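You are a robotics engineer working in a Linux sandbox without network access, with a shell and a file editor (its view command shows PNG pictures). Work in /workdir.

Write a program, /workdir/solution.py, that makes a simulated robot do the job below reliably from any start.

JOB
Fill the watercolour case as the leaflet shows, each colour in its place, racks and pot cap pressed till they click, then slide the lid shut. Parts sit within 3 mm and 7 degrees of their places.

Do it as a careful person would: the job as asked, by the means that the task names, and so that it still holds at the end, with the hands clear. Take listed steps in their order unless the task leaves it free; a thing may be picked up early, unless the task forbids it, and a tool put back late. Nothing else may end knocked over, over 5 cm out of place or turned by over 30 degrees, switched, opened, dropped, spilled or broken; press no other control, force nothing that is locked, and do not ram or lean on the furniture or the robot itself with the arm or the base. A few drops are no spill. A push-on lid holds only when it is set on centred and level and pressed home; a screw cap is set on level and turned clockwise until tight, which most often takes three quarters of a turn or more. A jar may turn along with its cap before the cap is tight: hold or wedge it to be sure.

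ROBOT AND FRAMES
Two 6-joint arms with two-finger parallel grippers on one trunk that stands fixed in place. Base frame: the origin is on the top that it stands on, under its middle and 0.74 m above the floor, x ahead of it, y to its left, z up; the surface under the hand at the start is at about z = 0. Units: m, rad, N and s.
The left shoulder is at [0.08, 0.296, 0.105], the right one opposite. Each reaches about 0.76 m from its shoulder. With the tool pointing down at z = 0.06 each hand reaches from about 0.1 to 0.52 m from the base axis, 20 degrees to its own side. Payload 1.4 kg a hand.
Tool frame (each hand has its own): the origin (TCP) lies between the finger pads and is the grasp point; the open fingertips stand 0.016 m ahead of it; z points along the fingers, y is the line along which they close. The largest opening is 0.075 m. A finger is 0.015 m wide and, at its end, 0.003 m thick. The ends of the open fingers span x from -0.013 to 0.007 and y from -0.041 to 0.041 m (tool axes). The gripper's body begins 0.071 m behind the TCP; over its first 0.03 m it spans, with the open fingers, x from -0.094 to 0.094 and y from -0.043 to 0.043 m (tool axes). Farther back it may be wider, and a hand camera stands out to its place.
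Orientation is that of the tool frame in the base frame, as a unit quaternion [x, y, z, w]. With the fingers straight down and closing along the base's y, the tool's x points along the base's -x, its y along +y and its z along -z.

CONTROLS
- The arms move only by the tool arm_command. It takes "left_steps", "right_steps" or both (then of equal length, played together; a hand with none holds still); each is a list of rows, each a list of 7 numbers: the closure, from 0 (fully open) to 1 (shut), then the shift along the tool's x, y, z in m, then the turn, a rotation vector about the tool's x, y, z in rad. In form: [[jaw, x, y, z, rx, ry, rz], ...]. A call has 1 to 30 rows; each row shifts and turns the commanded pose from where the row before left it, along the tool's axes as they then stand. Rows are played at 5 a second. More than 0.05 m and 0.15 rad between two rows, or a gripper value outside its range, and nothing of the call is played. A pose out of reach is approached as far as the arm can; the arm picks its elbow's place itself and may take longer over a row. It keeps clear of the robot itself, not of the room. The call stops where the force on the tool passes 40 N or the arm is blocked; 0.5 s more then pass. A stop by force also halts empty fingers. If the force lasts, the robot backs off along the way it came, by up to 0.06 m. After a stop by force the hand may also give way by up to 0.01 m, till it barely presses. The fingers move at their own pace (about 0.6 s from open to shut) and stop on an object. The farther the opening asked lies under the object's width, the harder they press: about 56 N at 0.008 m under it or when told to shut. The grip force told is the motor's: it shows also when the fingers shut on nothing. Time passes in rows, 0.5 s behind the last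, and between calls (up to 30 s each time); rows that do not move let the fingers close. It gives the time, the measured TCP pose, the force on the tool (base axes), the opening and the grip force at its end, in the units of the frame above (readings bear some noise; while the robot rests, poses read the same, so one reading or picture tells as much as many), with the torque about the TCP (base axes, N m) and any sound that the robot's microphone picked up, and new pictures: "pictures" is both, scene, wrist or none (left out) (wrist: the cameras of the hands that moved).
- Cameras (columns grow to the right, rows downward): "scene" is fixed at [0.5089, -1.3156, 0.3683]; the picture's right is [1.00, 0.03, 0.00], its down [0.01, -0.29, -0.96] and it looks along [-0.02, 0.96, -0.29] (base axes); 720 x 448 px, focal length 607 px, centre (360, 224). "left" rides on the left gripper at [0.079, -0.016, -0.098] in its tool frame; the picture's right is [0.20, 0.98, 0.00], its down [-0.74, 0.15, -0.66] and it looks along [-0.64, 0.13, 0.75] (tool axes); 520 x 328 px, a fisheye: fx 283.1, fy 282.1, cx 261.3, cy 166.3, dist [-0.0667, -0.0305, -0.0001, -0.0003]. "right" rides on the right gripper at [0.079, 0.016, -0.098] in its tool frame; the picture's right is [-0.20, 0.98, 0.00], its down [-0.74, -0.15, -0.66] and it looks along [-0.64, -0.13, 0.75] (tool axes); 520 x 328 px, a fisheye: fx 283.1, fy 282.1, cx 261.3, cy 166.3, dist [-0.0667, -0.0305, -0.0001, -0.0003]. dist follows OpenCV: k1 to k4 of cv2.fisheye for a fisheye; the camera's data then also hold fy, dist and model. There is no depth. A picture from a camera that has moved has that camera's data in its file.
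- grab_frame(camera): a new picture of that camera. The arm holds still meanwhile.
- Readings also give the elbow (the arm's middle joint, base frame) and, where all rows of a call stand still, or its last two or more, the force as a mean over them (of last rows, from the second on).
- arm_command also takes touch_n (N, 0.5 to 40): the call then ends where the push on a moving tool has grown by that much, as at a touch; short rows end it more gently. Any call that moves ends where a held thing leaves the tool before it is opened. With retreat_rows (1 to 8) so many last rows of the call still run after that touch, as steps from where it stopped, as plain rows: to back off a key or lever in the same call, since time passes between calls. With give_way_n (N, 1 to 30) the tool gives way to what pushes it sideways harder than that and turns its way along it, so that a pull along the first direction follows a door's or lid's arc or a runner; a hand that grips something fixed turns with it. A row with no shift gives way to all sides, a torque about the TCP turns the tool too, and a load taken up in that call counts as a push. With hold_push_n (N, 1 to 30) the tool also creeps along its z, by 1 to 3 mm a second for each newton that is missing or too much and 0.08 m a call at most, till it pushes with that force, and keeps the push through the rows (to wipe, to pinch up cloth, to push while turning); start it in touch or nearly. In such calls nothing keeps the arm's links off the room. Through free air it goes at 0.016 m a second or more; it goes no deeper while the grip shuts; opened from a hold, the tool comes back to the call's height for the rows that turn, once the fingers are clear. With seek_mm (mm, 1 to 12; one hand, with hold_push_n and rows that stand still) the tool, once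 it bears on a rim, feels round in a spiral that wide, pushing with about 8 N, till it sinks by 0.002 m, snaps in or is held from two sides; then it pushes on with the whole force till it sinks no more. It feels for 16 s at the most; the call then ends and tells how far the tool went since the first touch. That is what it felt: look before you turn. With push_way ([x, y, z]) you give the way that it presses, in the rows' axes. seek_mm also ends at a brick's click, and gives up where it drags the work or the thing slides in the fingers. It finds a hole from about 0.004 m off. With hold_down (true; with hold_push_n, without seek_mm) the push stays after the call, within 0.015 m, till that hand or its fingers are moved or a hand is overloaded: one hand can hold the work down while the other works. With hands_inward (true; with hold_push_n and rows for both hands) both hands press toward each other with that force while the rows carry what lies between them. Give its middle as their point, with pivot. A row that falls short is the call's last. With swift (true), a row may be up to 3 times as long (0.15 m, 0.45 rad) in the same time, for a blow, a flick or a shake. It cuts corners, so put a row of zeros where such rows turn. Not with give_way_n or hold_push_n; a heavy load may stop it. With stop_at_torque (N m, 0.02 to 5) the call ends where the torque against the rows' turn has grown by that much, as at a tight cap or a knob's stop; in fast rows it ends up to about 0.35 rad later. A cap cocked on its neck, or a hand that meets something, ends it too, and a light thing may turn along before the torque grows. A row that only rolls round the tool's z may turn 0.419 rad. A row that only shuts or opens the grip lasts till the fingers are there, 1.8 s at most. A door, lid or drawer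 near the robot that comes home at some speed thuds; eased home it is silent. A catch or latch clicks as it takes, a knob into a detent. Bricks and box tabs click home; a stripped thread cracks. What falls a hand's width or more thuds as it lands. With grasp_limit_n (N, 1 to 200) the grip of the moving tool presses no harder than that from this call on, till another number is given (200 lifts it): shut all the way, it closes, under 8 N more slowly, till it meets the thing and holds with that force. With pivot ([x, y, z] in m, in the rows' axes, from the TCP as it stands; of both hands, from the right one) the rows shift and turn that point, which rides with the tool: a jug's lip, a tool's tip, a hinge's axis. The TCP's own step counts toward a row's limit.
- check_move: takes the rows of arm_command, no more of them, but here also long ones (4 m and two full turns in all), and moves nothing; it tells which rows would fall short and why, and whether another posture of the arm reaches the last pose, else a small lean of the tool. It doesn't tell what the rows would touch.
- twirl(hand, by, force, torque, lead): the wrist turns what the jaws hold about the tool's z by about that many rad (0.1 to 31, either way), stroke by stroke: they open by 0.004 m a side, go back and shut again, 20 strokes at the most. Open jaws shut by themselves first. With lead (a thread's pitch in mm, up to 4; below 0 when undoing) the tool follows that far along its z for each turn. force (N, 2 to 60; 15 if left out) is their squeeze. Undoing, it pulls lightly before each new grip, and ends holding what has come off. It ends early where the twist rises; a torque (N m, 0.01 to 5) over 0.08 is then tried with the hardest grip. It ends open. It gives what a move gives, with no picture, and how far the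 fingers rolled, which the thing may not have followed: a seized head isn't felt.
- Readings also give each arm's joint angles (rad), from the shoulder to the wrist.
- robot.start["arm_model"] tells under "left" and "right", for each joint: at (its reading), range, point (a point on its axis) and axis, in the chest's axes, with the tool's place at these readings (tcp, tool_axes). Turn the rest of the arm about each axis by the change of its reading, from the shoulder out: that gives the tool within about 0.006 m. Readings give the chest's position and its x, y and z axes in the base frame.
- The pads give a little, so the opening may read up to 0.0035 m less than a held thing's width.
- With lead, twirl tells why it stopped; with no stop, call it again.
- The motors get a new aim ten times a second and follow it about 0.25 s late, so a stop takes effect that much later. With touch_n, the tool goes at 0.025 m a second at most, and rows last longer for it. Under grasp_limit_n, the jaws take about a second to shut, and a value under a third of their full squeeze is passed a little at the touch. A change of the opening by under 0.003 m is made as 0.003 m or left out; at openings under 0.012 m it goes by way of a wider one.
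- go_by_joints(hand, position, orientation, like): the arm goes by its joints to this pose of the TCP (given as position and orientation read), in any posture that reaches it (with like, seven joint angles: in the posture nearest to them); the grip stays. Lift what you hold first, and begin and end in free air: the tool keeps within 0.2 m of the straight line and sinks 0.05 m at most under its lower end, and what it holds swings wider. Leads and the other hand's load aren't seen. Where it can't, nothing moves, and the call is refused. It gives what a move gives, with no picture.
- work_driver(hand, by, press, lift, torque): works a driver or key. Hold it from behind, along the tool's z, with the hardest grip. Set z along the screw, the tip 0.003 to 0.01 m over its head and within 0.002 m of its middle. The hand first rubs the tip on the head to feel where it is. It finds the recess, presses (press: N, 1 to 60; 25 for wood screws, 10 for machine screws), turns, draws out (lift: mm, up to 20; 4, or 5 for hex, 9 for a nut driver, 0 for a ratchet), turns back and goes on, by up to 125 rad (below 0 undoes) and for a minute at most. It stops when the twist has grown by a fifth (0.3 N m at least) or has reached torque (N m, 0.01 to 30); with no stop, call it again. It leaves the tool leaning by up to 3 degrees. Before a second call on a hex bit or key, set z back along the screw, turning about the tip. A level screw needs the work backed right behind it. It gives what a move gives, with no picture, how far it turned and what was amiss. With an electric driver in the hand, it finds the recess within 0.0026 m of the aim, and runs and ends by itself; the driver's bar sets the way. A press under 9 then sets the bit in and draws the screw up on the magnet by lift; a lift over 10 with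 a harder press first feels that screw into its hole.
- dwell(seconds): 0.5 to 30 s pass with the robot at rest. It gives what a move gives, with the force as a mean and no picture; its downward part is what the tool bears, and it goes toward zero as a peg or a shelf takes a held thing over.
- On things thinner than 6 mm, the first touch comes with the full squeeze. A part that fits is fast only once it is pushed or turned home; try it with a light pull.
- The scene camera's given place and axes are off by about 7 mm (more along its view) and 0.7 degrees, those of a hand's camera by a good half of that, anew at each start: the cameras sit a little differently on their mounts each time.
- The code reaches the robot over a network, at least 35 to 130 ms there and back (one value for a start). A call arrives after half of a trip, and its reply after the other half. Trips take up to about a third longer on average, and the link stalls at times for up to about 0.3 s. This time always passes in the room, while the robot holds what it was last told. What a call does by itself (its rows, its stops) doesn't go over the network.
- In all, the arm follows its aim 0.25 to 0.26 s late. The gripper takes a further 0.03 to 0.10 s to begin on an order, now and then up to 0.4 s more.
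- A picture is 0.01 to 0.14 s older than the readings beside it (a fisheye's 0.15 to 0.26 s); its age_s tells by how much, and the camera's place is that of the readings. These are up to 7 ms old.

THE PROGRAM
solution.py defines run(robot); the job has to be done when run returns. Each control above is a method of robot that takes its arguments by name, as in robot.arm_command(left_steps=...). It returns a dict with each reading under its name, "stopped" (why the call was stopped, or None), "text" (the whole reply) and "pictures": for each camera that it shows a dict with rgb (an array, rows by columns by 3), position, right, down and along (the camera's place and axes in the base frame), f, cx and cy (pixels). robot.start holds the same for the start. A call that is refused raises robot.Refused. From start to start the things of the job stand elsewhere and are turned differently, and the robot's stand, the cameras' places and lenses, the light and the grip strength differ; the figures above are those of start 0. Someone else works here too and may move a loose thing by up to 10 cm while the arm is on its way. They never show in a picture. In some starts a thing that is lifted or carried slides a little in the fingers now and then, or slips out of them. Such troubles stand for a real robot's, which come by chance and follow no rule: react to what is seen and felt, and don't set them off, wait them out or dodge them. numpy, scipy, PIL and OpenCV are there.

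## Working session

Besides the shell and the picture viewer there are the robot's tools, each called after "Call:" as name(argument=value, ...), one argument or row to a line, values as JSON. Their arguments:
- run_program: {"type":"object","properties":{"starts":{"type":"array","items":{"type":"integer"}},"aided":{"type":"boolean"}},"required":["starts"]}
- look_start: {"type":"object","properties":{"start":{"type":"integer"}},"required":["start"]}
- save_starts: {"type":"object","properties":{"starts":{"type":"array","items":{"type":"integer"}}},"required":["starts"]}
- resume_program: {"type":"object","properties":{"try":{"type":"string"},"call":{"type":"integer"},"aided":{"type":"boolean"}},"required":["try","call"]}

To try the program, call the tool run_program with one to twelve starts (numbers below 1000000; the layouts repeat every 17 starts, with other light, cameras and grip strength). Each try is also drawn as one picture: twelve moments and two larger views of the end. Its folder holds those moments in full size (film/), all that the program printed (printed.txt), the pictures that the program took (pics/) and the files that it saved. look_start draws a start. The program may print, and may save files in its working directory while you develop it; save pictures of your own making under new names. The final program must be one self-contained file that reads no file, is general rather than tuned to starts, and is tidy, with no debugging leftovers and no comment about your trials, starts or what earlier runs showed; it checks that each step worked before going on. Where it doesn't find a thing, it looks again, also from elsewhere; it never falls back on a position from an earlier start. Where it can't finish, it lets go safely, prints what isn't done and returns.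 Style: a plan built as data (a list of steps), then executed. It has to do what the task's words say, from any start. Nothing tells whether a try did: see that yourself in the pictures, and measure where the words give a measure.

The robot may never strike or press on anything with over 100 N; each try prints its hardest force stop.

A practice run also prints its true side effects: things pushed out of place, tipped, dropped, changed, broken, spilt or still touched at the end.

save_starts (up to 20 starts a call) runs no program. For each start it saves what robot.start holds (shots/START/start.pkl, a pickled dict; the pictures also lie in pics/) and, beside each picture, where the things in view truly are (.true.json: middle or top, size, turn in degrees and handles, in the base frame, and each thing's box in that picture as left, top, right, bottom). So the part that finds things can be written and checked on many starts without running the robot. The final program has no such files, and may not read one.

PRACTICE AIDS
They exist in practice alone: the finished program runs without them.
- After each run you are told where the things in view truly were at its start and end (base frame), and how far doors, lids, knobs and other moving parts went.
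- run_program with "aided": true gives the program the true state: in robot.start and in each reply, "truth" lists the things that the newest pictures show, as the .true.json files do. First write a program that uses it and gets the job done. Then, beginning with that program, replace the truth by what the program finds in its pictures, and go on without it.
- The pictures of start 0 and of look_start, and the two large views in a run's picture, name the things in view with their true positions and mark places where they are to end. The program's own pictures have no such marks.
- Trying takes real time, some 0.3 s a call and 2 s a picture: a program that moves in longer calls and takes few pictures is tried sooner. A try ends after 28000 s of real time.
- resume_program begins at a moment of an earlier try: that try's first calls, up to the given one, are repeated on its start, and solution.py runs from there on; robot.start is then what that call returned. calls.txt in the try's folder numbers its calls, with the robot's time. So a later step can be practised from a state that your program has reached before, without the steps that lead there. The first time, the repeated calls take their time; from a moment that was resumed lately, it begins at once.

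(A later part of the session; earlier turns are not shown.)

```bash
cd /workdir
for s in 9 0 1; do echo "=== $s"; grep -h "ways\|OFF\|SITS\|== \|TROUBLE" runs/053_start$s/notes.txt | awk '/ways/{w=$3" "$4; next} /OFF/{print $0" w"w; next} {print}' | sed 's/ \[[^|]*\] T(/ T(/' | cut -c1-130 | head -52; done
```

```text
=== 9
55 == warm rack left True cost 0.0 r 0.36 tilt 1>0 w 37 c 0.0
77 OFF [2.5 -3.6 1.0 | -1.0 -0.6 -0.2] [ 3.6 -0.5  2.6]  w
86 OFF [0.3 0.0 0.7 | 0.3 -0.6 -0.3] [ 2.1 -0.9  0.6]  w
93 SITS rack 0.90 [0.2 0.0 0.4 | -0.1 -0.1 -0.3] apart 0.47 
102 == cool rack left True cost 0.3 r 0.49 tilt 15>15 w 37 c 0.0
120 OFF [-0.5 0.3 1.3 | -0.7 0.4 0.1] [-1.4  1.2 -1. ]  w
127 SITS rack 0.85 [-0.0 0.3 0.6 | 0.3 -0.1 0.2] apart 0.66 
136 == yellow pan left True cost 0.2 r 0.30 tilt 21>0 w 30 c 0.0
152 OFF [0.1 0.1 1.3 | 0.3 6.0 -0.1] T(-0.3 -1.1 1.0 y1 t2) w6 8.2
159 SITS yellow 0.81 [1.0 -0.3 0.9 | -0.2 6.6 0.4] apart 0.50 T(-0.3 -1.1 0.0 y1 t0)
159 == orange pan left True cost 0.0 r 0.38 tilt 0>0 w 30 c 0.0
175 OFF [0.3 1.0 1.4 | 0.3 -0.7 0.1] T(-0.5 -0.2 1.0 y0 t1) w4 4.2
182 SITS orange 0.78 [-0.3 0.4 0.8 | -1.3 -0.2 -0.1] apart 0.49 T(-0.5 -0.2 0.0 y0 t0)
182 == red pan left True cost 0.0 r 0.17 tilt 0>0 w 30 c 0.0
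198 OFF [0.8 0.2 0.4 | -0.0 -1.2 0.1] T(-0.3 -0.8 0.0 y1 t2) w4 3.5
205 SITS red 0.84 [-0.3 -0.1 1.7 | -1.6 1.6 -0.2] apart 0.48 T(-0.3 -0.8 0.0 y1 t0)
205 == pink pan left True cost 0.4 r 0.44 tilt 1>0 w 30 c 0.0
223 OFF [1.1 0.4 3.3 | -0.1 -5.5 -0.1] T(-1.0 -0.8 3.0 y0 t7) w4 3.7
230 SITS pink 0.81 [0.8 -0.3 0.6 | 1.4 4.9 0.8] apart 0.54 T(-0.5 0.1 0.0 y0 t0)
230 == purple pan left True cost 0.0 r 0.26 tilt 0>0 w 30 c 0.0
246 OFF [1.7 -0.2 0.5 | -0.3 -1.7 0.5] T(0.6 -1.0 0.0 y0 t1) w4 3.0
253 SITS purple 0.81 [0.8 -0.4 0.9 | -2.0 -0.6 -1.1] apart 0.48 T(0.6 -1.0 0.0 y0 t0)
253 == blue pan left True cost 0.2 r 0.45 tilt 0>0 w 30 c 0.0
269 OFF [0.3 0.0 1.5 | -0.6 -1.0 -0.4] T(1.0 -1.2 0.0 y0 t1) w4 9.5
276 SITS blue 0.84 [0.9 -0.4 1.4 | -1.3 6.5 0.1] apart 0.55 T(1.0 -1.2 0.0 y0 t0)
276 == teal pan left True cost 0.0 r 0.38 tilt 1>0 w 30 c 0.0
292 OFF [0.6 0.9 0.5 | -0.4 -0.4 -0.0] T(-0.0 0.1 0.0 y0 t1) w4 3.8
299 SITS teal 0.85 [-0.3 1.1 0.4 | -5.6 0.7 0.1] apart 0.55 T(-0.5 -0.7 0.0 y0 t0)
299 == green pan left False cost 0.3 r 0.52 tilt 23>23 w 30 c 0.0
316 == green pan left True cost 0.0 r 0.31 tilt 0>0 w 30 c 0.0
332 OFF [0.9 -0.3 0.9 | -0.5 0.2 -0.2] T(1.0 -0.9 0.0 y0 t0) w4 3.6
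339 SITS green 0.85 [1.0 -0.8 1.9 | 0.6 9.3 0.5] apart 0.57 T(1.0 -0.9 0.0 y1 t0)
339 == brown pan left True cost 0.0 r 0.15 tilt 0>0 w 30 c 0.0
355 OFF [0.0 0.3 0.8 | -1.1 1.1 -0.4] T(-0.5 -0.4 0.0 y0 t1) w4 3.4
362 SITS brown 0.78 [0.1 0.5 1.3 | -3.0 4.0 0.7] apart 0.59 T(-0.5 -0.4 0.0 y0 t0)
362 == black pan left True cost 0.0 r 0.38 tilt 0>0 w 30 c 0.0
378 OFF [-1.0 -0.5 4.7 | -1.2 1.9 -0.0] T(-2.5 -0.8 7.0 y1 t6) w4 3.8
385 OFF [1.4 0.4 1.4 | -0.3 -5.4 -0.1] T(-0.7 0.4 2.0 y0 t9) w6 3.5
392 SITS black 0.71 [-0.0 0.5 1.1 | -2.3 2.5 -0.3] apart 0.58 T(0.2 -0.1 0.0 y1 t0)
392 == inner well left True cost 0.0 r 0.36 tilt 1>0 w 32 c 0.0
413 SITS well 0.95 [0.8 0.2 -1.0 | -0.1 -0.2 -0.0] apart 0.54 T(1.0 0.4 0.1 y82 t0)
413 == outer well left True cost 0.0 r 0.36 tilt 1>0 w 32 c 0.0
434 SITS well 0.92 [-0.2 0.2 -1.2 | 1.0 -1.6 -0.1] apart 0.47 T(0.2 0.2 0.1 y44 t0)
434 == pot left True cost 0.2 r 0.49 tilt 15>15 w 38 c 0.0
455 SITS pot 0.81 [0.1 -0.4 -2.8 | -2.0 3.4 0.0] apart 0.56 T(-0.5 0.8 -0.4 y-80 t0)
455 == pot cap left True cost 0.4 r 0.47 tilt 1>0 w 43 c 0.0
475 SITS cap 0.83 [-1.3 -0.5 3.1 | 0.9 -1.3 0.0] apart 0.53 
483 == brush left True cost 0.1 r 0.44 tilt 15>30 w 9 c 0.0
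506 SITS brush 0.54 [-10.6 4.9 13.5 | -2.1 2.4 -1.2] apart 0.66 T(-0.0 -0.8 0.0 y0 t37)
506 == brush left True cost 0.0 r 0.24 tilt 3>30 w 9 c 0.0
513 TROUBLE brush the brush was not gripped t0 616s
530 == brush left True cost 0.5 r 0.25 tilt 30>30 w 9 c 0.0
=== 0
45 == warm rack right True cost 0.0 r 0.32 tilt 2>0 w 37 c 0.0
64 OFF [-0.1 -0.1 0.9 | -0.0 0.0 0.5] [ 3.  -0.1  3.2]  w
71 SITS rack 0.88 [-0.2 0.4 0.7 | -0.2 -0.5 0.4] apart 0.54 T(309.6 157.2 -5.0 y64 t0)
80 == cool rack right True cost 0.0 r 0.39 tilt 2>0 w 37 c 0.0
99 OFF [0.6 -0.0 0.8 | -0.6 -0.5 -0.1] T(-0.1 -0.0 0.0 y0 t0) w
106 SITS rack 0.87 [0.4 0.2 0.8 | -0.4 -0.1 0.3] apart 0.43 
115 == yellow pan right True cost 1.2 r 0.13 tilt 0>0 w 30 c 1.2
123 TROUBLE yellow pan the pan was not gripped t0 162s
139 == yellow pan right False cost 0.0 r 0.13 tilt 0>0 w 20 c 0.0
157 == yellow pan right True cost 0.0 r 0.29 tilt 0>0 w 30 c 0.0
173 OFF [-1.2 -0.0 1.7 | -0.0 0.5 0.7] T(-1.0 0.9 0.0 y1 t2) w2 8.2
180 SITS yellow 0.79 [0.3 0.2 0.6 | -3.3 7.1 -0.2] apart 0.43 T(-0.7 -0.0 0.0 y0 t0)
180 == orange pan right True cost 0.0 r 0.25 tilt 1>0 w 30 c 0.0
196 OFF [0.3 -0.5 1.8 | 0.0 -1.6 -0.3] T(-0.3 -0.1 0.0 y-1 t2) w6 3.0
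203 SITS orange 0.82 [0.4 -0.3 1.7 | -2.7 7.3 -1.0] apart 0.45 T(-0.3 -0.1 0.0 y-1 t0)
203 == red pan right True cost 0.0 r 0.18 tilt 2>0 w 30 c 0.0
221 OFF [2.7 -1.7 3.4 | 0.7 -5.4 -1.2] T(-1.3 0.5 5.0 y2 t11) w6 2.9
228 OFF [1.6 1.2 4.7 | 0.7 -3.0 -0.1] T(-1.9 2.3 6.0 y4 t9) w4 2.8
235 OFF [2.0 -1.3 5.8 | -0.0 -2.7 0.1] T(-1.3 0.5 7.0 y4 t7) w6 2.7
242 OFF [0.6 -1.0 6.0 | -0.0 -3.3 0.1] T(-2.5 1.1 7.0 y4 t7) w4 2.7
249 OFF [1.7 2.7 3.9 | 1.3 -3.3 0.2] T(-1.3 3.6 5.0 y4 t7) w6 2.9
251 TROUBLE red pan the red pan would not go in t1 298s
273 == red pan right True cost 0.0 r 0.31 tilt 0>0 w 30 c 0.0
289 OFF [0.2 0.1 1.7 | 0.2 -10.1 -0.3] T(-0.3 0.8 0.0 y0 t1) w6 3.0
296 SITS red 0.81 [-0.2 -0.1 0.1 | 1.8 3.6 0.2] apart 0.50 T(-0.3 0.8 0.0 y0 t0)
296 == pink pan right True cost 0.0 r 0.28 tilt 1>0 w 30 c 0.0
314 OFF [-0.4 -0.2 1.7 | -0.2 0.6 -0.4] T(-0.9 0.4 0.0 y0 t2) w4 2.9
321 SITS pink 0.85 [-0.5 -0.7 1.6 | 0.1 -5.1 0.8] apart 0.59 T(-0.6 -0.6 0.0 y0 t0)
321 == purple pan right True cost 0.6 r 0.18 tilt 1>0 w 30 c 0.6
339 OFF [-0.2 -0.1 1.7 | 0.2 1.1 -0.2] T(-0.6 0.3 0.0 y-1 t1) w6 2.9
346 SITS purple 0.78 [0.5 -0.2 0.8 | 1.1 2.8 -0.4] apart 0.49 T(-0.6 0.3 0.0 y0 t0)
346 == blue pan right True cost 0.0 r 0.36 tilt 0>0 w 30 c 0.0
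365 OFF [5.8 2.0 6.8 | -0.2 0.5 0.5] T(8.0 2.1 8.0 y0 t1) w0 6.8
372 OFF [6.9 -6.2 9.4 | -2.1 -0.9 0.3] T(7.5 -5.5 9.0 y0 t1) w2 4.6
379 OFF [6.0 -0.3 11.5 | -1.2 0.4 0.5] T(6.8 -0.4 10.0 y-1 t1) w0 4.4
386 OFF [7.0 -6.2 11.7 | -2.2 -0.6 0.5] T(6.9 -6.8 10.0 y-1 t1) w2 3.8
393 OFF [5.8 -3.6 11.7 | -1.3 1.1 0.7] T(5.9 -3.9 10.0 y-1 t1) w3 5.7
395 TROUBLE blue pan the blue pan would not go in t2 450s
417 == blue pan right True cost 0.0 r 0.31 tilt 8>8 w 30 c 0.0
433 OFF [-2.8 -1.3 1.4 | -0.0 0.8 0.1] T(-1.4 -1.1 2.0 y0 t12) w0 8.0
440 OFF [0.2 -0.9 1.3 | -0.4 1.7 0.1] T(-0.8 0.1 0.0 y-1 t2) w6 7.6
447 SITS blue 0.76 [0.1 -0.3 1.1 | -0.0 3.2 -0.4] apart 0.53 T(-0.8 0.1 0.0 y-1 t0)
447 == teal pan right True cost 0.2 r 0.10 tilt 15>15 w 30 c 0.0
463 OFF [-0.3 -0.6 1.4 | -1.0 -0.7 0.0] T(-0.5 0.0 0.0 y0 t1) w4 3.4
470 SITS teal 0.81 [0.6 -1.0 0.1 | 1.3 9.5 -0.8] apart 0.51 T(-0.5 0.0 0.0 y0 t0)
470 == green pan right True cost 0.0 r 0.44 tilt 8>8 w 30 c 0.0
482 TROUBLE green pan the hand did not get to the pan t3 538s
492 == green pan right True cost 1.3 r 0.43 tilt 8>8 w 30 c 1.2
504 TROUBLE green pan the hand did not get to the pan t4 559s
516 == green pan right True cost 1.3 r 0.43 tilt 8>8 w 30 c 1.2
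528 TROUBLE green pan the hand did not get to the pan t5 578s
540 == green pan right True cost 1.5 r 0.43 tilt 16>15 w 30 c 0.0
=== 1
44 == warm rack right True cost 0.0 r 0.31 tilt 1>0 w 37 c 0.0
63 OFF [-0.5 -0.5 -0.1 | -0.4 -0.2 -0.1] T(148.5 327.6 -5.0 y-74 t0) w
70 SITS rack 0.88 [-0.4 -0.3 0.3 | -0.3 -0.1 -0.1] apart 0.56 
79 == cool rack right True cost 0.0 r 0.38 tilt 1>0 w 37 c 0.0
99 OFF [0.2 -0.1 0.6 | -0.4 -0.4 0.2] T(-0.5 1.4 0.0 y0 t0) w
106 SITS rack 0.88 [0.0 0.0 0.5 | 0.1 -0.1 0.4] apart 0.44 
115 == yellow pan right True cost 0.1 r 0.26 tilt 8>8 w 30 c 0.0
131 OFF [0.1 -0.4 1.6 | -0.0 4.4 0.1] T(-0.5 1.1 1.0 y0 t1) w2 8.1
138 SITS yellow 0.81 [0.4 0.0 0.8 | -0.1 8.2 0.0] apart 0.57 T(-0.5 1.1 0.0 y0 t0)
138 == orange pan right False cost 0.4 r 0.44 tilt 12>23 w 20 c 0.0
155 == orange pan right True cost 0.0 r 0.32 tilt 0>0 w 30 c 0.0
172 OFF [-0.5 -0.6 1.5 | -0.1 1.3 -0.3] T(-0.8 0.5 0.0 y0 t1) w6 3.7
179 SITS orange 0.76 [0.4 -0.4 1.3 | 0.1 8.1 -0.2] apart 0.57 T(-0.8 0.5 0.0 y0 t0)
179 == red pan right True cost 0.0 r 0.24 tilt 0>0 w 30 c 0.0
195 OFF [0.6 -0.4 1.5 | -0.1 3.4 -0.1] T(0.8 1.3 1.0 y0 t4) w6 3.1
202 SITS red 0.82 [0.6 0.1 1.2 | -1.9 3.0 0.1] apart 0.53 T(-0.6 0.9 0.0 y0 t0)
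202 == pink pan right True cost 1.0 r 0.36 tilt 16>0 w 30 c 0.0
218 OFF [1.1 -1.2 1.6 | 0.3 0.8 -0.4] T(-0.9 0.3 1.0 y0 t3) w6 3.2
225 SITS pink 0.79 [0.6 -0.1 1.5 | -2.1 7.6 -0.6] apart 0.46 T(-0.9 0.3 0.0 y0 t0)
225 == purple pan right True cost 0.0 r 0.13 tilt 1>0 w 30 c 0.0
241 OFF [1.0 -1.0 0.7 | 0.3 -0.3 -0.3] T(-0.7 0.6 0.0 y0 t1) w6 3.1
248 SITS purple 0.76 [1.2 -0.5 0.8 | -0.6 7.3 -0.6] apart 0.49 T(-0.7 0.6 0.0 y0 t0)
248 == blue pan right True cost 0.0 r 0.44 tilt 7>8 w 30 c 0.0
251 TROUBLE blue pan the right arm can't reach t0 276s
263 == blue pan right False cost 1.3 r 0.44 tilt 14>30 w 30 c 1.2
270 TROUBLE blue pan the pan was not gripped t1 291s
282 == blue pan right False cost 1.7 r 0.44 tilt 5>30 w 30 c 0.0
299 == blue pan right True cost 0.0 r 0.29 tilt 0>0 w 30 c 0.0
316 OFF [-0.1 -1.3 0.2 | -0.6 5.8 -0.1] T(-0.9 0.8 0.0 y0 t0) w4 9.3
323 SITS blue 0.83 [-0.4 -0.9 0.7 | -1.2 1.5 0.6] apart 0.68 T(-0.9 0.8 0.0 y0 t0)
323 == teal pan right True cost 0.2 r 0.19 tilt 1>0 w 30 c 0.0
340 OFF [-1.8 -3.7 4.5 | -1.9 0.8 -0.1] T(-3.5 -1.9 6.0 y0 t1) w6 3.9
347 OFF [0.3 -0.3 3.5 | -1.2 -3.4 -0.6] T(-1.6 1.6 4.0 y0 t4) w4 3.9
354 OFF [0.3 -0.2 4.4 | -0.6 -0.6 -0.6] T(-0.7 1.1 5.0 y0 t1) w4 4.0
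361 OFF [-0.0 -0.9 4.5 | -0.6 -0.3 -0.5] T(-1.2 0.2 5.0 y0 t1) w6 4.1
368 OFF [0.5 -0.1 4.6 | -0.7 -1.4 -0.2] T(-0.7 1.1 4.0 y0 t2) w4 4.1
370 TROUBLE teal pan the teal pan would not go in t2 386s
392 == teal pan right True cost 0.1 r 0.31 tilt 15>15 w 30 c 0.0
408 OFF [3.1 -0.9 5.2 | -0.3 -3.1 -0.4] T(0.2 0.6 4.0 y-1 t11) w6 1.2
415 OFF [2.6 -1.2 4.6 | -0.3 -3.8 -0.2] T(-1.2 0.2 5.0 y0 t12) w4 0.8
422 OFF [3.3 -0.8 4.0 | -0.2 -2.9 -0.1] T(-0.7 1.1 4.0 y0 t11) w0 -0.1
429 OFF [3.0 -1.1 4.0 | -0.2 -3.0 -0.2] T(-2.1 0.7 4.0 y0 t11) w4 1.0
436 OFF [3.8 -1.6 2.5 | 0.5 -2.7 -0.1] T(-1.2 0.2 3.0 y1 t10) w6 1.2
438 TROUBLE teal pan the teal pan would not go in t3 462s
460 == teal pan right True cost 0.0 r 0.31 tilt 0>0 w 30 c 0.0
476 OFF [0.8 -0.8 0.6 | -0.5 -1.0 -0.6] T(0.2 0.6 0.0 y-1 t1) w6 3.9
483 SITS teal 0.79 [1.3 -0.2 0.3 | -2.4 8.0 -0.6] apart 0.45 T(0.2 0.6 0.0 y0 t0)
483 == green pan right True cost 0.4 r 0.43 tilt 1>0 w 30 c 0.0
501 OFF [-0.1 0.0 0.9 | -0.8 1.1 -0.2] T(-0.5 1.4 0.0 y0 t0) w4 3.9
508 SITS green 0.75 [0.0 0.5 0.4 | -0.6 0.7 -0.6] apart 0.46 T(-0.5 1.4 0.0 y0 t0)
508 == drag brown gain 2.8 [-0.  0. 14.] [ 88.7 -36.7   0. ] tilt 25
518 TROUBLE brown pan the pan is not where it was t4 541s
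```

```bash
cd /workdir; cat > nt.sh <<'E'
#!/bin/bash
# nt.sh RUN_start from to [filter]
awk -v a=$2 -v b=$3 '$1+0>=a && $1+0<=b' runs/$1/notes.txt | grep -v "EXC $" | grep "${4:-.}" | cut -c1-${W:-150}
E
chmod +x nt.sh; ./nt.sh 053_start0 470 482; ./nt.sh 053_start0 540 552; cat > t62.py <<'E'
from dl import *
run=sys.argv[1];a,b=map(int,sys.argv[2:4])
L=pickle.load(open('runs/%s/log.pkl'%run,'rb'));np.set_printoptions(precision=2,suppress=True,linewidth=200)
F={c:r for c,n,k,r in L['log']}
for e in L['lags']:
    if a<=e['call']<=b: print(e['call'],'motor',e['motor'],'lag',np.round((e['aim']+e['droop']-e['motor'])*1000).astype(int),'F',F[e['call']][e['arm']+'_contact_force'],'z %.0f'%(e['z']/MM))
E
python t62.py 053_start0 471 482
```

```text
470 case 0.70 n 602 [-0.3 -0.2 1.1 | -0.4 0.5 0.1]
470 case 0.72 n 505 [2.5 0.2 0.3 | 0.3 -0.7 -0.0]
470 SITS teal 0.81 [0.6 -1.0 0.1 | 1.3 9.5 -0.8] apart 0.51 T(-0.5 0.0 0.0 y0 t0)
470 STEP green pan s10 525s
470 == green pan right True cost 0.0 r 0.44 tilt 8>8 w 30 c 0.0
473 spot pan green ['0.79'] [0.8 -6.4 5.5 | 0.2 -0.1 -1.4] tilt 0
473   colour green 0.5 [ 8.2 13.3  7.7]
474 feel: seen 5.5 felt [14.9 14.9] [ 1.5  2.6 13.4]
475 spot pan green ['0.78'] [-1.1 1.1 0.6 | 0.3 -0.1 0.3] tilt 1
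475 miss [2.3 0.9 -2.8 | -0.3 0.3 0.4]
476 miss [1.8 0.8 -3.4 | -0.3 0.2 0.4]
477 miss [0.5 -0.9 -4.0 | 0.1 0.0 -0.1]
478 miss [0.3 -0.8 -4.1 | 0.1 -0.0 0.1]
479 miss [0.3 -0.8 -4.1 | 0.1 -0.0 0.1]
480 miss [0.6 -0.7 -4.0 | 0.1 0.0 0.1]
481 miss [0.6 -0.7 -4.0 | 0.1 0.0 0.1]
482 TROUBLE green pan the hand did not get to the pan t3 538s
540 search 5 views; found [('green', np.float64(0.74)), ('black', np.float64(0.7))] 18
540 STEP green pan None
540 == green pan right True cost 1.5 r 0.43 tilt 16>15 w 30 c 0.0
543 spot pan green ['0.78'] [0.5 3.3 5.7 | 0.4 -0.1 0.2] tilt 1
543   colour green 0.8 [ 7.8 12.5  7.4]
544 feel: seen 6.6 felt [16.2 16.2] [ 1.2  0.4 13.5]
545 spot pan green ['0.62'] [-0.9 2.4 0.7 | 0.3 0.0 -0.1] tilt 1
545 miss [2.9 -2.1 -4.4 | 0.1 0.4 -0.1]
546 miss [1.8 -2.0 -4.7 | 0.1 0.2 0.3]
547 miss [0.5 -0.2 -4.3 | 0.1 -0.1 0.1]
548 miss [-0.8 -0.3 -4.0 | 0.1 -0.2 0.1]
549 miss [-0.7 -0.0 -4.0 | 0.0 -0.2 0.1]
550 miss [-0.5 0.1 -4.0 | -0.0 -0.1 0.1]
551 miss [-0.6 0.2 -4.0 | -0.0 -0.0 0.0]
552 TROUBLE green pan the hand did not get to the pan t6 601s
472 motor [ 1.15  0.72  1.03  1.24 -0.03  0.18] lag [  1  30 -23  14  13 -17] F [-2.2, -6.1, -1.9] z 79
474 motor [ 1.13  0.7   1.24  1.04 -0.02  0.16] lag [ -7  49  46 -59   3 -11] F [1.5, 2.6, 13.4] z 32
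476 motor [ 1.13  0.7   1.24  1.04 -0.03  0.16] lag [ -3  36  12 -23 -21  22] F [-0.1, 2.2, 6.8] z 33
477 motor [ 1.13  0.7   1.23  1.04 -0.04  0.17] lag [ -1  33  24 -22 -11  13] F [-0.8, 0.9, 4.6] z 33
478 motor [ 1.14  0.7   1.23  1.04 -0.04  0.17] lag [ -2  33  25 -25  -7 -15] F [2.1, 2.3, 7.3] z 33
479 motor [ 1.14  0.7   1.23  1.04 -0.04  0.17] lag [  0  33  24 -24  -5 -10] F [0.7, 0.9, 6.4] z 33
480 motor [ 1.14  0.7   1.24  1.04 -0.04  0.17] lag [  0  34  23 -23  -5 -10] F [0.7, 2.0, 5.8] z 33
481 motor [ 1.14  0.7   1.24  1.04 -0.04  0.17] lag [  2  34  23 -23  -3  -9] F [1.8, 1.6, 6.0] z 33
482 motor [ 1.14  0.7   1.24  1.04 -0.04  0.17] lag [  3  34  23 -25  -1  -9] F [0.8, 2.2, 6.9] z 33
```

```bash
cd /workdir; python vw.py 053_start0 473 475 -s 1.2 >/dev/null
```

```text
(no output)
```

View /workdir/pics/a.png

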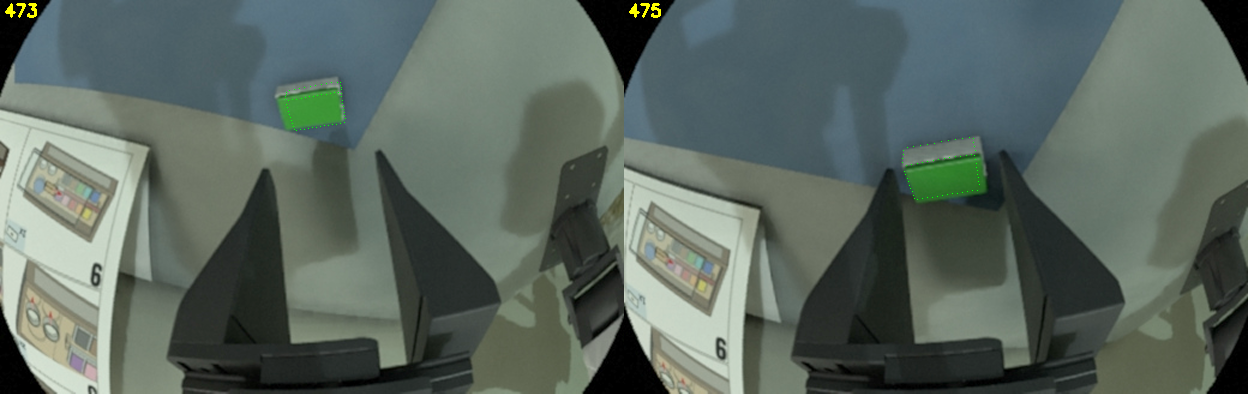

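```bash
cd /workdir; cat > t63.py <<'E'
from dl import *
np.set_printoptions(precision=0,suppress=True,linewidth=200)
for run in sys.argv[1:]:
    w=loadck(run,'s1');room=w.room;L=pickle.load(open('runs/%s/log.pkl'%run,'rb'))['log']
    tr={}
    for c,n,k,r in L[:60]:
        for t in r.get('truth') or []: tr.setdefault((t['name'],round(t['centre'][0],2),round(t['centre'][1],2)),t)
    tr=list(tr.values());case=[t for t in tr if t['name']=='watercolour case'][0]
    C=room.case.T@inv(flat(*case['centre'][:2],case['yaw']*DEG));out=[]
    for p in room.parts:
        P=np.array([apply(C,np.array(t['centre'])) for t in tr]);k=norm(P[:,:2]-p.middle[:2]).argmin()
        out.append('%s%s'%((p.colour or p.kind.name)[:3],((p.middle-P[k])/MM).round().astype(int).tolist()))
    print(run,'C',mm(between(np.eye(4),C)),' '.join(out).replace(', ',','))
    print('   err',[(a.errors*1000).round().astype(int).tolist() for a in w.hands],'boards',[mm(between(np.eye(4),inv(room.bench)@b.T)) for b in room.boards])
E
python t63.py 053_start{9,0,7,1,3,4}
```

```text
053_start9 C [-1.4 -3.0 0.0 | 0.0 0.0 2.8] lid[3,-1,-9] rac[7,-52,-1] rac[86,57,-2] bru[1,0,0] cap[-44,-59,-6] wel[0,-1,0] wel[-3,-4,0] pot[-2,-7,0] gre[1,6,0] bro[-3,4,0] pin[-1,6,0] red[-2,2,0] bla[0,4,0] ora[-1,5,0] pur[-1,4,0] tea[-6,8,0] blu[1,2,0] yel[-3,7,2]
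   err [[50, 2, 5, 73, 16, 43, 0, -18, -21, 5, -5, -1, 9, -1, 1], [54, 10, -39, -10, -47, -6, 1, -4, 0, 3, 0, -2, 0, 0, -5]] boards ['[-186.7 299.1 0.0 | 0.0 0.0 -0.4]', '[-187.4 -309.2 0.0 | 0.0 0.0 0.0]']
053_start0 C [-6.0 4.2 0.0 | 0.0 0.0 0.3] lid[4,-2,-8] rac[61,8,0] rac[-3,2,5] bru[2,-1,0] cap[1,-85,-3] wel[2,-1,0] wel[6,-4,0] pot[4,-5,0] bla[-2,7,0] blu[0,7,0] bro[-3,1,0] gre[-1,16,-6] pin[-2,3,0] pur[-1,0,0] yel[-3,1,0] red[-4,2,1] tea[-2,1,5] ora[-1,2,0]
   err [[-8, 3, -8, 32, 58, -1, -12, 1, 20, 5, -3, 1, 3, 0, -7]] boards ['[-257.2 305.4 0.0 | 0.0 0.0 2.7]', '[-166.2 -299.6 0.0 | 0.0 0.0 2.8]']
053_start7 C [7.6 3.4 0.0 | 0.0 0.0 -0.3] lid[3,0,-10] rac[47,-62,0] rac[-57,-42,2] bru[2,1,0] cap[-100,-25,-9] wel[2,-3,0] wel[-2,-2,0] pot[2,-1,0] blu[-1,4,0] gre[-3,3,0] red[-4,0,1] bla[1,3,0] pur[-6,3,0] tea[-4,4,0] pin[-1,5,2] ora[0,1,1] yel[-4,4,0]
   err [[-3, -2, -21, -6, 24, 17, 20, -10, -10, 8, 1, -5, -5, 3, 0], [-9, -7, -16, 2, 59, 14, 24, -5, -3, 0, -3, -2, 4, 2, 1]] boards ['[-174.2 319.3 0.0 | 0.0 0.0 -1.9]', '[-193.8 -284.6 0.0 | 0.0 0.0 -1.5]']
053_start1 C [-8.2 -0.4 0.0 | 0.0 0.0 -0.7] lid[5,1,-8] rac[-55,-47,2] rac[-3,3,1] bru[3,1,0] cap[71,47,-6] wel[4,-3,0] wel[10,-6,-4] pot[3,-3,-1] pin[1,3,-2] bla[0,2,0] gre[-3,7,0] pur[-4,0,0] red[-5,3,0] tea[-9,1,0] ora[0,6,-3] yel[-6,3,0] bro[-3,-4,0] blu[-1,9,-3]
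   err [[8, 14, -19, 68, -24, 39, -10, 12, 5, 4, 4, -2, 2, 4, -5]] boards ['[-200.5 297.8 0.0 | 0.0 0.0 1.7]', '[-182.5 -309.8 0.0 | 0.0 0.0 1.8]']
053_start3 C [3.1 3.4 0.0 | 0.0 0.0 0.1] lid[4,-2,-7] rac[-51,-23,2] rac[-108,13,-1] bru[2,-2,0] cap[-77,-3,-3] wel[2,-2,-1] wel[4,-3,-1] pot[3,-3,0] pin[-2,3,2] bro[-2,-1,0] bla[0,1,0] blu[0,1,0] pur[-6,3,1] tea[-4,-1,-2] ora[-2,6,0] gre[-7,4,0] red[-4,-3,0] yel[-4,4,0]
   err [[12, 8, -22, 10, -7, -32, -4, 1, -3, 2, 2, 0, 1, 0, 3]] boards ['[-188.7 289.9 0.0 | 0.0 0.0 -3.8]', '[-187.1 -322.0 0.0 | 0.0 0.0 -1.2]']
053_start4 C [0.1 -1.0 0.0 | 0.0 0.0 0.6] lid[2,-3,-7] rac[56,52,0] rac[153,59,-1] bru[1,-3,0] cap[-49,-68,-9] wel[0,-3,0] wel[2,-5,0] pot[-1,-5,0] pin[-1,6,0] ora[2,10,-2] pur[-2,-1,-2] blu[0,7,0] red[-3,3,0] yel[-2,5,0] gre[0,4,0] tea[-3,3,0] bla[1,1,0] bro[0,4,0]
   err [[3, 4, -24, 13, 20, 19, -2, 2, 3, -1, -3, 6, 1, 4, -5]] boards ['[-184.0 309.6 0.0 | 0.0 0.0 -1.2]', '[-190.8 -316.2 0.0 | 0.0 0.0 -0.4]']
```

```bash
cd /workdir; for s in 9 0 7 1 3 4; do python - $s <<'E'
import sys,re,numpy as np
t=open('/workdir/runs/053_start%s/notes.txt'%sys.argv[1]).read()
z=[float(m[2]) for m in re.findall(r'case 0\.\d+ n \d+ \[(\S+) (\S+) (\S+)',t)]
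f=re.findall(r'seen (\S+) felt \[ *(\S+) +(\S+) *\]',t)
print(sys.argv[1],'case z %.1f sd %.1f'%(np.median(z),np.std(z)),' '.join('%.0f/%.0f'%(float(a),min((float(b),float(c)),key=lambda h:abs(h-float(a)))) for a,b,c in f[:30]))
E
done; python - <<'E'
import json,glob
for s in (0,1,4,9):
    seen={}
    for f in glob.glob('/workdir/shots/%d/pics/*.true.json'%s):
        d=json.load(open(f))
        for t in (d if isinstance(d,list) else d.get('things',d)): seen[t['name']]=t
    print(s,[(n,t.get('centre'),t.get('size'),t.get('yaw')) for n,t in seen.items() if not any(k in n for k in('pan','well','pot','brush','lid'))])
E
```

```text
9 case z 1.1 sd 0.7 2/2 2/2 2/6 2/4 1/4 1/4 1/4 0/1 2/7 2/4 1/4 1/5 1/2 1/5 2/7 2/9 5/6 3/6 3/1
0 case z -0.2 sd 0.7 5/6 2/3 2/3 3/5 2/5 -0/6 -1/3 3/6 -1/3 2/8 -0/2 -3/-3 6/15 6/16 6/16 7/16 6/16 6/15 5/16
7 case z 2.1 sd 0.8 4/4 6/7 3/3 6/6 2/4 3/10 4/8 -2/0 3/9 4/8 2/6 3/8 2/2 5/4 3/9 3/8 2/5 2/7 3/7 2/7 2/5 4/8 3/8 0/2 3/8 4/7 -2/3 -4/3 0/6 3/8
1 case z 1.1 sd 0.7 3/4 3/4 1/5 -2/2 3/4 1/5 -2/3 1/6 1/4 0/-3 2/4 2/8 0/4 0/4 2/5 1/14 1/4 0/4 1/4 -0/2 0/2
3 case z 0.7 sd 0.8 3/4 4/5 2/6 2/7 4/6 -2/4 3/6 2/3 5/6 5/9 2/6 1/3 2/3 4/4 2/3 2/6 1/4 -0/3 1/4 1/3 2/7 -2/4 2/6 2/3 3/8 2/3 4/3 2/5 6/6
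4 case z 1.8 sd 0.9 3/4 4/5 3/5 3/6 4/4 2/5 2/5 -4/5 1/5 -1/5 0/4 2/5 2/5 0/4 0/5 0/4 1/4 1/4 2/8 2/5 2/4 2/6 1/4 3/4 1/6 4/4
0 [('watercolour case', [0.394, -0.317, 0.026], [0.256, 0.15, 0.051], 71.0)]
1 [('watercolour case', [0.386, -0.365, 0.026], [0.256, 0.15, 0.051], 29.0)]
4 [('watercolour case', [0.37, -0.366, 0.026], [0.256, 0.15, 0.051], -62.0)]
9 [('watercolour case', [0.352, 0.247, 0.026], [0.256, 0.15, 0.051], 31.0)]
```

```bash
cd /workdir; cat t10.py; cat dbg2.py; head -30 t18.py
```

```text
from dbg2 import *
import lib
for s in map(int,sys.argv[1:]):
    D,room,views,truth=load(s);t=time.time()
    v=View(D['start']['pictures']['scene']);v.balance(grey_gain(v.rgb,~v.blocked));v.blocked|=v.cover_balls(np.vstack([Arm(Stub(D['start']),n).balls() for n in('left','right')]+[MAST_BALLS]))
    room.bench=b0=find_bench(v);t1=time.time()-t
    f0=lib.best_place;sc=[]
    def spy(f): 
        def g(*a): r=f(*a);sc.append(int(r[1]));return r
        return g
    lib.best_place=spy(f0);lib.note=lambda *a:print(*a,end=" ")
    C=calibrate(room,views);lib.best_place=f0
    tc=[t for t in truth if t['name']=='watercolour case'];Tc=flat(*tc[0]['centre'][:2],tc[0]['yaw']*DEG)
    a=views[0].arm;d=room.case.T[:2,3]-Tc[:2,3];u=unit(Tc[:2,3]-a.root[:2]);cv=np.eye(2)*0;w=np.array([-u[1],u[0]])
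    print(s,'%.1f'%(time.time()-t),'case rad %.1f(%.1f) tan %.1f(%.1f) yaw %.1f'%(d@u*1e3,np.sqrt(u@cv@u)*1e3,d@w*1e3,np.sqrt(w@cv@w)*1e3,yaw_of(inv(Tc)@room.case.T)/DEG),'bench',fmt(b0),fmt(inv(b0)@room.leaflet),sc[-1])
    for v in views: v._tone=None
    pickle.dump((room,views,truth,C),open(f'cal{s}.pkl','wb'))
from dbg import *
import os
PATH={s:f'runs/{"009" if s in (0,3,8,9,10,13) else "010"}_start{s}/survey.pkl' for s in range(17)}
def load(s):
    D=pickle.load(open(PATH.get(s,s),'rb'));arms=[Arm(Stub(D['start']),n) for n in('left','right')];A={a.name:a for a in arms}
    room=Room(arms,D['bench']);views=[];truth=[]
    def add(ts):
        for t in ts or []:
            if not any(u['name']==t['name'] and norm(np.array(u['centre'])-t['centre'])<.004 for u in truth): truth.append(t)
    add(D['start'].get('truth'))
    for e in D['log']:
        a=A[e['arm']];o=[b for b in arms if b is not a][0]
        a.motor,a.way,a.gap=e['motor'],e['way'],e['gap'];o.motor=e['other'] if 'other' in e else e['motors'][o.name]
        a.robot.grab_frame=lambda camera:{'pictures':{camera:e['pic']}}
        views.append(room.look(a));add(e['truth'])
    for a in arms: a.robot=None
    return D,room,views,truth
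from t15 import *
for s in map(int,sys.argv[1:]):
    room,views,truth,C=get(s);t=time.time()
    find_parts(room,views,bench_points(room));txt=''
    for p in room.parts:
        near=min(truth,key=lambda t:norm(t[1]-p.middle)+.03*(t[0]!=p.kind.name));d=norm(near[1]-p.middle)
        if d>.012 and p.kind.name not in('rack','cap') or d<.012 and abs(near[2]-tilt_of(p.T)/DEG)>4 and p.kind is not BRUSH_KIND or merit(p)<.58: txt+=' [%s %s m%.2f d%d t%d/%d]'%(p.kind.name,p.colour,merit(p),d*1000,tilt_of(p.T)/DEG,near[2])
    print(s,len(room.parts),'%.0fs'%(time.time()-t),'brush',[fmt(inv(room.boards[1].T)@p.T) for p in room.parts if p.kind is BRUSH_KIND],txt)
    pickle.dump((room.bench,room.leaflet,[b.T for b in room.boards],room.case.T,[(p.kind.name,p.T,p.colour) for p in room.parts],[a.errors for a in room.arms]),open(f'room{s}.pkl','wb'))
```

```bash
cd /workdir; cat > t64.py <<'E'
from dbg2 import *
import lib
lib.note=lambda *a:None
keep=[];init=Calibration.__init__
def spy(s,a): init(s,a);keep.append(s)
Calibration.__init__=spy
def bench_of(D):
    v=View(D['start']['pictures']['scene']);v.balance(grey_gain(v.rgb,~v.blocked));v.blocked|=v.cover_balls(np.vstack([Arm(Stub(D['start']),n).balls() for n in('left','right')]+[MAST_BALLS]))
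    return find_bench(v)
if __name__=='__main__':
  for s in map(int,sys.argv[1:]):
    b=None
    for size in((156.4,132),(155,130),(153,129)):
        D,room,views,truth=load(s);b=room.bench=bench_of(D) if b is None else b
        lib.BOARD_SIZE=size;calibrate(room,views);C=keep[-1]
        m=lambda f:np.mean([min(x,40) for (v,l),x in C.misfits.items() if f(l)])
        a=views[0].arm;P=apply(room.boards[0].T,(-.05,0,.03));q=inverse(a.root,pose(P)@rot_z(heading(P-a.root))@DOWN)
        dz=(forward(a.root,q+a.bend(q))-forward(a.root,q))[2,3]/MM
        print(s,size,'board %.1f case %.1f fing %.1f'%(m(lambda l:l in room.boards),m(lambda l:l is room.case),m(lambda l:l is None)),len(C.misfits),'rel',fmt(inv(room.boards[1].T)@room.boards[0].T),'dz %.1f'%dz,flush=True)
E
(python t64.py 0 1 3 > o1.txt 2>&1 &); python t64.py 4 9 7 > o2.txt 2>&1; sleep 5; cat o1.txt o2.txt
```

```text
0 (156.4, 132) board 3.9 case 5.3 fing 1.7 34 rel (-51.9 609.5 0.0 y0.0 t0.0) dz 6.2
0 (155, 130) board 2.9 case 2.1 fing 1.7 34 rel (-55.6 602.4 0.0 y0.0 t0.0) dz 3.9
0 (153, 129) board 3.9 case 2.8 fing 1.6 34 rel (-55.0 599.5 0.0 y-0.0 t0.0) dz 3.0
1 (156.4, 132) board 3.1 case 2.9 fing 0.9 37 rel (-0.5 607.3 0.0 y-0.1 t0.0) dz 4.7
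1 (155, 130) board 2.9 case 3.7 fing 1.2 37 rel (-0.6 602.0 0.0 y-0.1 t0.0) dz 3.0
1 (153, 129) board 4.6 case 5.8 fing 1.5 38 rel (-1.0 598.8 0.0 y-0.2 t0.0) dz 1.6
3 (156.4, 132) board 3.1 case 3.0 fing 1.1 35 rel (-12.7 611.4 0.0 y-2.8 t0.0) dz 2.8
3 (155, 130) board 3.7 case 3.5 fing 1.3 35 rel (-13.3 605.1 0.0 y-2.8 t0.0) dz 1.8
3 (153, 129) board 5.9 case 5.0 fing 1.5 35 rel (-14.2 601.4 0.0 y-2.8 t0.0) dz 0.6
4 (156.4, 132) board 1.7 case 2.5 fing 1.9 35 rel (2.9 626.3 0.0 y-0.9 t0.0) dz 4.6
4 (155, 130) board 1.0 case 4.2 fing 2.5 36 rel (3.0 620.6 0.0 y-0.8 t0.0) dz 3.4
4 (153, 129) board 2.2 case 4.0 fing 3.1 36 rel (2.9 617.0 0.0 y-0.9 t0.0) dz 2.2
9 (156.4, 132) board 5.2 case 4.5 fing 1.1 48 rel (1.4 608.8 0.0 y-0.4 t0.0) dz 2.9
9 (155, 130) board 4.2 case 4.4 fing 1.1 48 rel (1.1 603.4 0.0 y-0.4 t0.0) dz 1.7
9 (153, 129) board 4.4 case 6.1 fing 1.4 48 rel (2.0 600.2 0.0 y-0.6 t0.0) dz 0.4
7 (156.4, 132) board 4.8 case 3.9 fing 4.6 53 rel (5.6 606.5 0.0 y-0.5 t0.0) dz 1.6
7 (155, 130) board 3.6 case 3.1 fing 4.8 53 rel (5.6 602.8 0.0 y-0.5 t0.0) dz -1.1
7 (153, 129) board 3.0 case 4.7 fing 4.9 53 rel (5.7 600.3 0.0 y-0.6 t0.0) dz -3.3
```

```bash
cd /workdir; ls runs/053_start0 runs/053_start0/pics | head -40 | tr '\n' ' '; ls runs/053_start0/pics | wc -l; cat runs/053_start0/pics/$(ls runs/053_start0/pics | grep json | sed -n 5p) | head -c 600; cat dbg.py | head -40; du -sh runs; df -h . | tail -1
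```

```text
runs/053_start0: calls.txt ck_s0.pkl ck_s1.pkl ck_s10.pkl ck_s2.pkl ck_s3.pkl ck_s4.pkl ck_s5.pkl ck_s6.pkl ck_s7.pkl ck_s8.pkl ck_s9.pkl ck_t0.pkl ck_t1.pkl ck_t2.pkl ck_t3.pkl ck_t4.pkl ck_t5.pkl ck_t6.pkl ck_t7.pkl ck_t8.pkl ck_t9.pkl film film.png log.pkl notes.txt pics printed.txt solution.py  runs/053_start0/pics: 000_left.json 000_left.png 000_right.json 000_right.png 000_scene.json 000_scene.png 001_scene.json 001_scene.png 358
{"position": [0.2736, -0.743, 0.2354], "right": [-0.0581, 0.8056, -0.5897], "down": [0.5185, 0.5291, 0.6716], "along": [0.8531, -0.2667, -0.4485], "f": 283.1, "cx": 261.3, "cy": 166.3, "fy": 282.1, "dist": [-0.0667, -0.0305, -0.0001, -0.0003], "model": "fisheye", "age_s": 0.228}from lib import *
import pickle,glob,sys,time
np.set_printoptions(precision=4,suppress=True,linewidth=170)
def canvas(v,sc=1,gam=0.7): return cv2.resize((255*(v.rgb[:,:,::-1]/255.)**gam).astype(np.uint8),None,fx=sc,fy=sc,interpolation=cv2.INTER_CUBIC if sc>=1 else cv2.INTER_AREA)
def overlay(im,v,wire_of,T,sc=1,col=(0,255,0)):
    w=wire_of(apply(inv(T),v.eye),T[2,:3]);P=apply(T,w[:,:3])
    for u,r in np.round((v.project(P)+.5)*sc-.5).astype(int):
        if 0<=u<im.shape[1]-1 and 0<=r<im.shape[0]-1: im[r:r+(2 if sc>=2 else 1),u:u+(2 if sc>=2 else 1)]=col
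    return im
def sheet(ims,cols,out='pics/a.png'):
    h=max(i.shape[0] for i in ims);w=max(i.shape[1] for i in ims)
    ims=[cv2.copyMakeBorder(i,0,h-i.shape[0],0,w-i.shape[1],0) for i in ims]
    while len(ims)%cols: ims.append(ims[0]*0)
    cv2.imwrite(out,np.vstack([np.hstack(ims[i:i+cols]) for i in range(0,len(ims),cols)]))
def fmt(T): return '(%.1f %.1f %.1f y%.1f t%.1f)'%(*(T[:3,3]*1000),yaw_of(T)/DEG,tilt_of(T)/DEG)

class Stub:
    def __init__(s,start): s.start=start
def dataset(path):
    D=pickle.load(open(path if '/' in str(path) else f'runs/009_start{path}/survey.pkl','rb'))
    arms={n:Arm(Stub(D['start']),n) for n in('left','right')};views=[];truth={}
    for e in D['log']:
        v=View(e['pic']);a=arms[e['arm']];v.arm,v.motor,v.way,v.gap=a,e['motor'],e['way'],e['gap'];a.locate(v)
        v.blocked=v.off_lens|v.cover([apply(v.tool,h) for h in finger_hulls(v.gap)],4);views.append(v)
        for t in e['truth'] or []: truth[(t['name'],*np.round(t['centre'],2))]=t
    for t in D['start'].get('truth',[]): truth[(t['name'],*np.round(t['centre'],2))]=t
    for a in arms.values():
        vs=[v for v in views if v.arm is a]
        if vs:
            g=grey_gain(np.vstack([v.rgb for v in vs]),np.vstack([~v.blocked for v in vs]))
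            for v in vs: v.balance(g)
    return D,arms,views,list(truth.values())
def bundle(groups,make,P,names,reaches=(5,3,3,2,2,2),prior=3.,start=2):
    """groups: dicts T0,T,spread,items=[(view,blocked,paint,extra)] sharing one pose. make(P,extra)->wire_of. Refines P[names] (mm)."""
    P=dict(P);n_=len(names)
    for it,reach in enumerate(reaches):
        H=np.eye(n_)/prior**2;g=np.zeros(n_);sq=[];sc=[];keep=[]
        for G in groups:
            T=G.setdefault('T',G['T0']);spread=G['spread']
            A=np.diag(1/np.square(spread)) if np.ndim(spread)==1 else np.linalg.inv(spread)
2.4G	runs
/dev/vda        252G  4.5G   77G   6% /
```

```bash
cd /workdir; cat > rp.py <<'E'
# rebuild a run's views offline
from dl import *
import json
def picture(run,name):
    f='runs/%s/pics/%s'%(run,name);d=json.load(open(f+'.json'));d['rgb']=cv2.imread(f+'.png')[:,:,::-1].copy();return d
def survey_of(run):
    w=loadck(run,'s1');L=pickle.load(open('runs/%s/log.pkl'%run,'rb'))['log'];room=w.room;views=[];truth={}
    last=int([l for l in open('runs/%s/notes.txt'%run) if 'STEP warm rack' in l][0].split()[0])
    names=sorted(f[:-5] for f in os.listdir('runs/%s/pics'%run) if f.endswith('.json') and '.true' not in f and not f.startswith('000'))
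    room.case=None;room.parts=[];room.boards=[];k=0
    for a in room.arms: a.errors=a.errors*0;a.gain=np.ones(3)
    for c,n,kw,r in L[:last]:
        for t in r.get('truth') or []: truth.setdefault((t['name'],round(t['centre'][0],2),round(t['centre'][1],2)),t)
        if n=='grab_frame':
            name=names[k];k+=1
            if kw['camera']!='scene':
                a=[a for a in room.arms if a.name==kw['camera']][0];pic=picture(run,name)
                a.robot=types.SimpleNamespace(grab_frame=lambda camera:{'pictures':{camera:pic}});views.append(room.look(a));views[-1].call=c
        else:
            for a in room.arms: a.read(r)
    return w,views,list(truth.values())
import os
E
cat > t65.py <<'E'
from rp import *
keep=[];init=Calibration.__init__
def spy(s,a): init(s,a);keep.append(s)
Calibration.__init__=spy
lib.BOARD_SIZE=(154,129.5)
run=sys.argv[1];w,views,truth=survey_of(run);room=w.room;calibrate(room,views);C=keep[-1]
print((w.hands[0].errors*1000).round(),fmt(inv(room.boards[1].T)@room.boards[0].T))
ims=[]
for v in views:
    print(v.call,np.round(v.motor,1),[('b%d'%room.boards.index(l) if l in room.boards else 'c' if l else 'f')+' %.0f'%x for (u,l),x in C.misfits.items() if u is v])
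    im=canvas(v,.75)
    for l in room.boards+[room.case]: overlay(im,v,l.kind.wire,l.T,.75,(0,255,255))
    ims.append(im)
sheet(ims,4)
E
python t65.py 053_start0
```

```text
find_box case 0.98
[-12.  14. -11.  33.  56.  -1. -35.  26.  41.   5.  -3.   1.   3.  -2.  -8.] (-1.5 601.7 0.0 y-0.1 t0.0)
8 [-0.9  0.7  0.9  0.9 -0.1  1.3] ['f 0', 'b1 4']
10 [-0.2  0.6  0.9  1.2  0.   1.3] ['f 2', 'b0 1', 'b1 1', 'c 2']
12 [-0.   0.5  0.9  1.5 -0.1  1.5] ['f 2', 'b0 0', 'b1 0', 'c 3']
14 [ 0.2  0.5  1.   1.5 -0.1  1.3] ['f 0', 'b0 4', 'b1 1', 'c 1']
16 [ 0.9  0.1  1.5  1.4 -0.   0.2] ['f 1', 'b0 6', 'c 6']
18 [ 1.4 -0.3  1.9  1.4 -0.1  1.5] ['f 1', 'b0 2']
20 [ 1.8 -0.3  1.9  1.4 -0.1  0. ] ['b0 3']
22 [ 2.4 -0.3  1.9  1.4  0.  -0.1] ['b0 3']
25 [ 0.8 -0.3  1.9  1.4  0.1 -1.5] ['b0 4', 'c 2']
27 [-0.3  0.1  1.5  1.4  0.1 -1.4] ['b0 0', 'b1 6', 'c 9']
29 [-0.6  0.5  0.9  1.5  0.1 -1.5] ['b1 1', 'c 6']
31 [-0.8  0.5  0.9  1.5  0.  -1.4] ['b1 1', 'c 2']
33 [-0.8  0.6  0.9  1.2 -0.1 -1.5] []
35 [-0.7  0.7  0.9  0.9  0.1 -1.5] ['b1 0']
37 [-0.9  0.7  0.9  0.9  0.1 -1.4] []
39 [-0.5  0.7  0.9  0.9 -0.1 -1.3] ['b1 2']
41 [-0.4  0.7  0.9  0.9  0.1 -1.5] ['b1 5', 'c 1']
43 [-1.1 -0.3  2.   1.4 -0.1 -1.3] []
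45 [-2.3 -0.3  1.9  1.4  0.  -0.1] []
```

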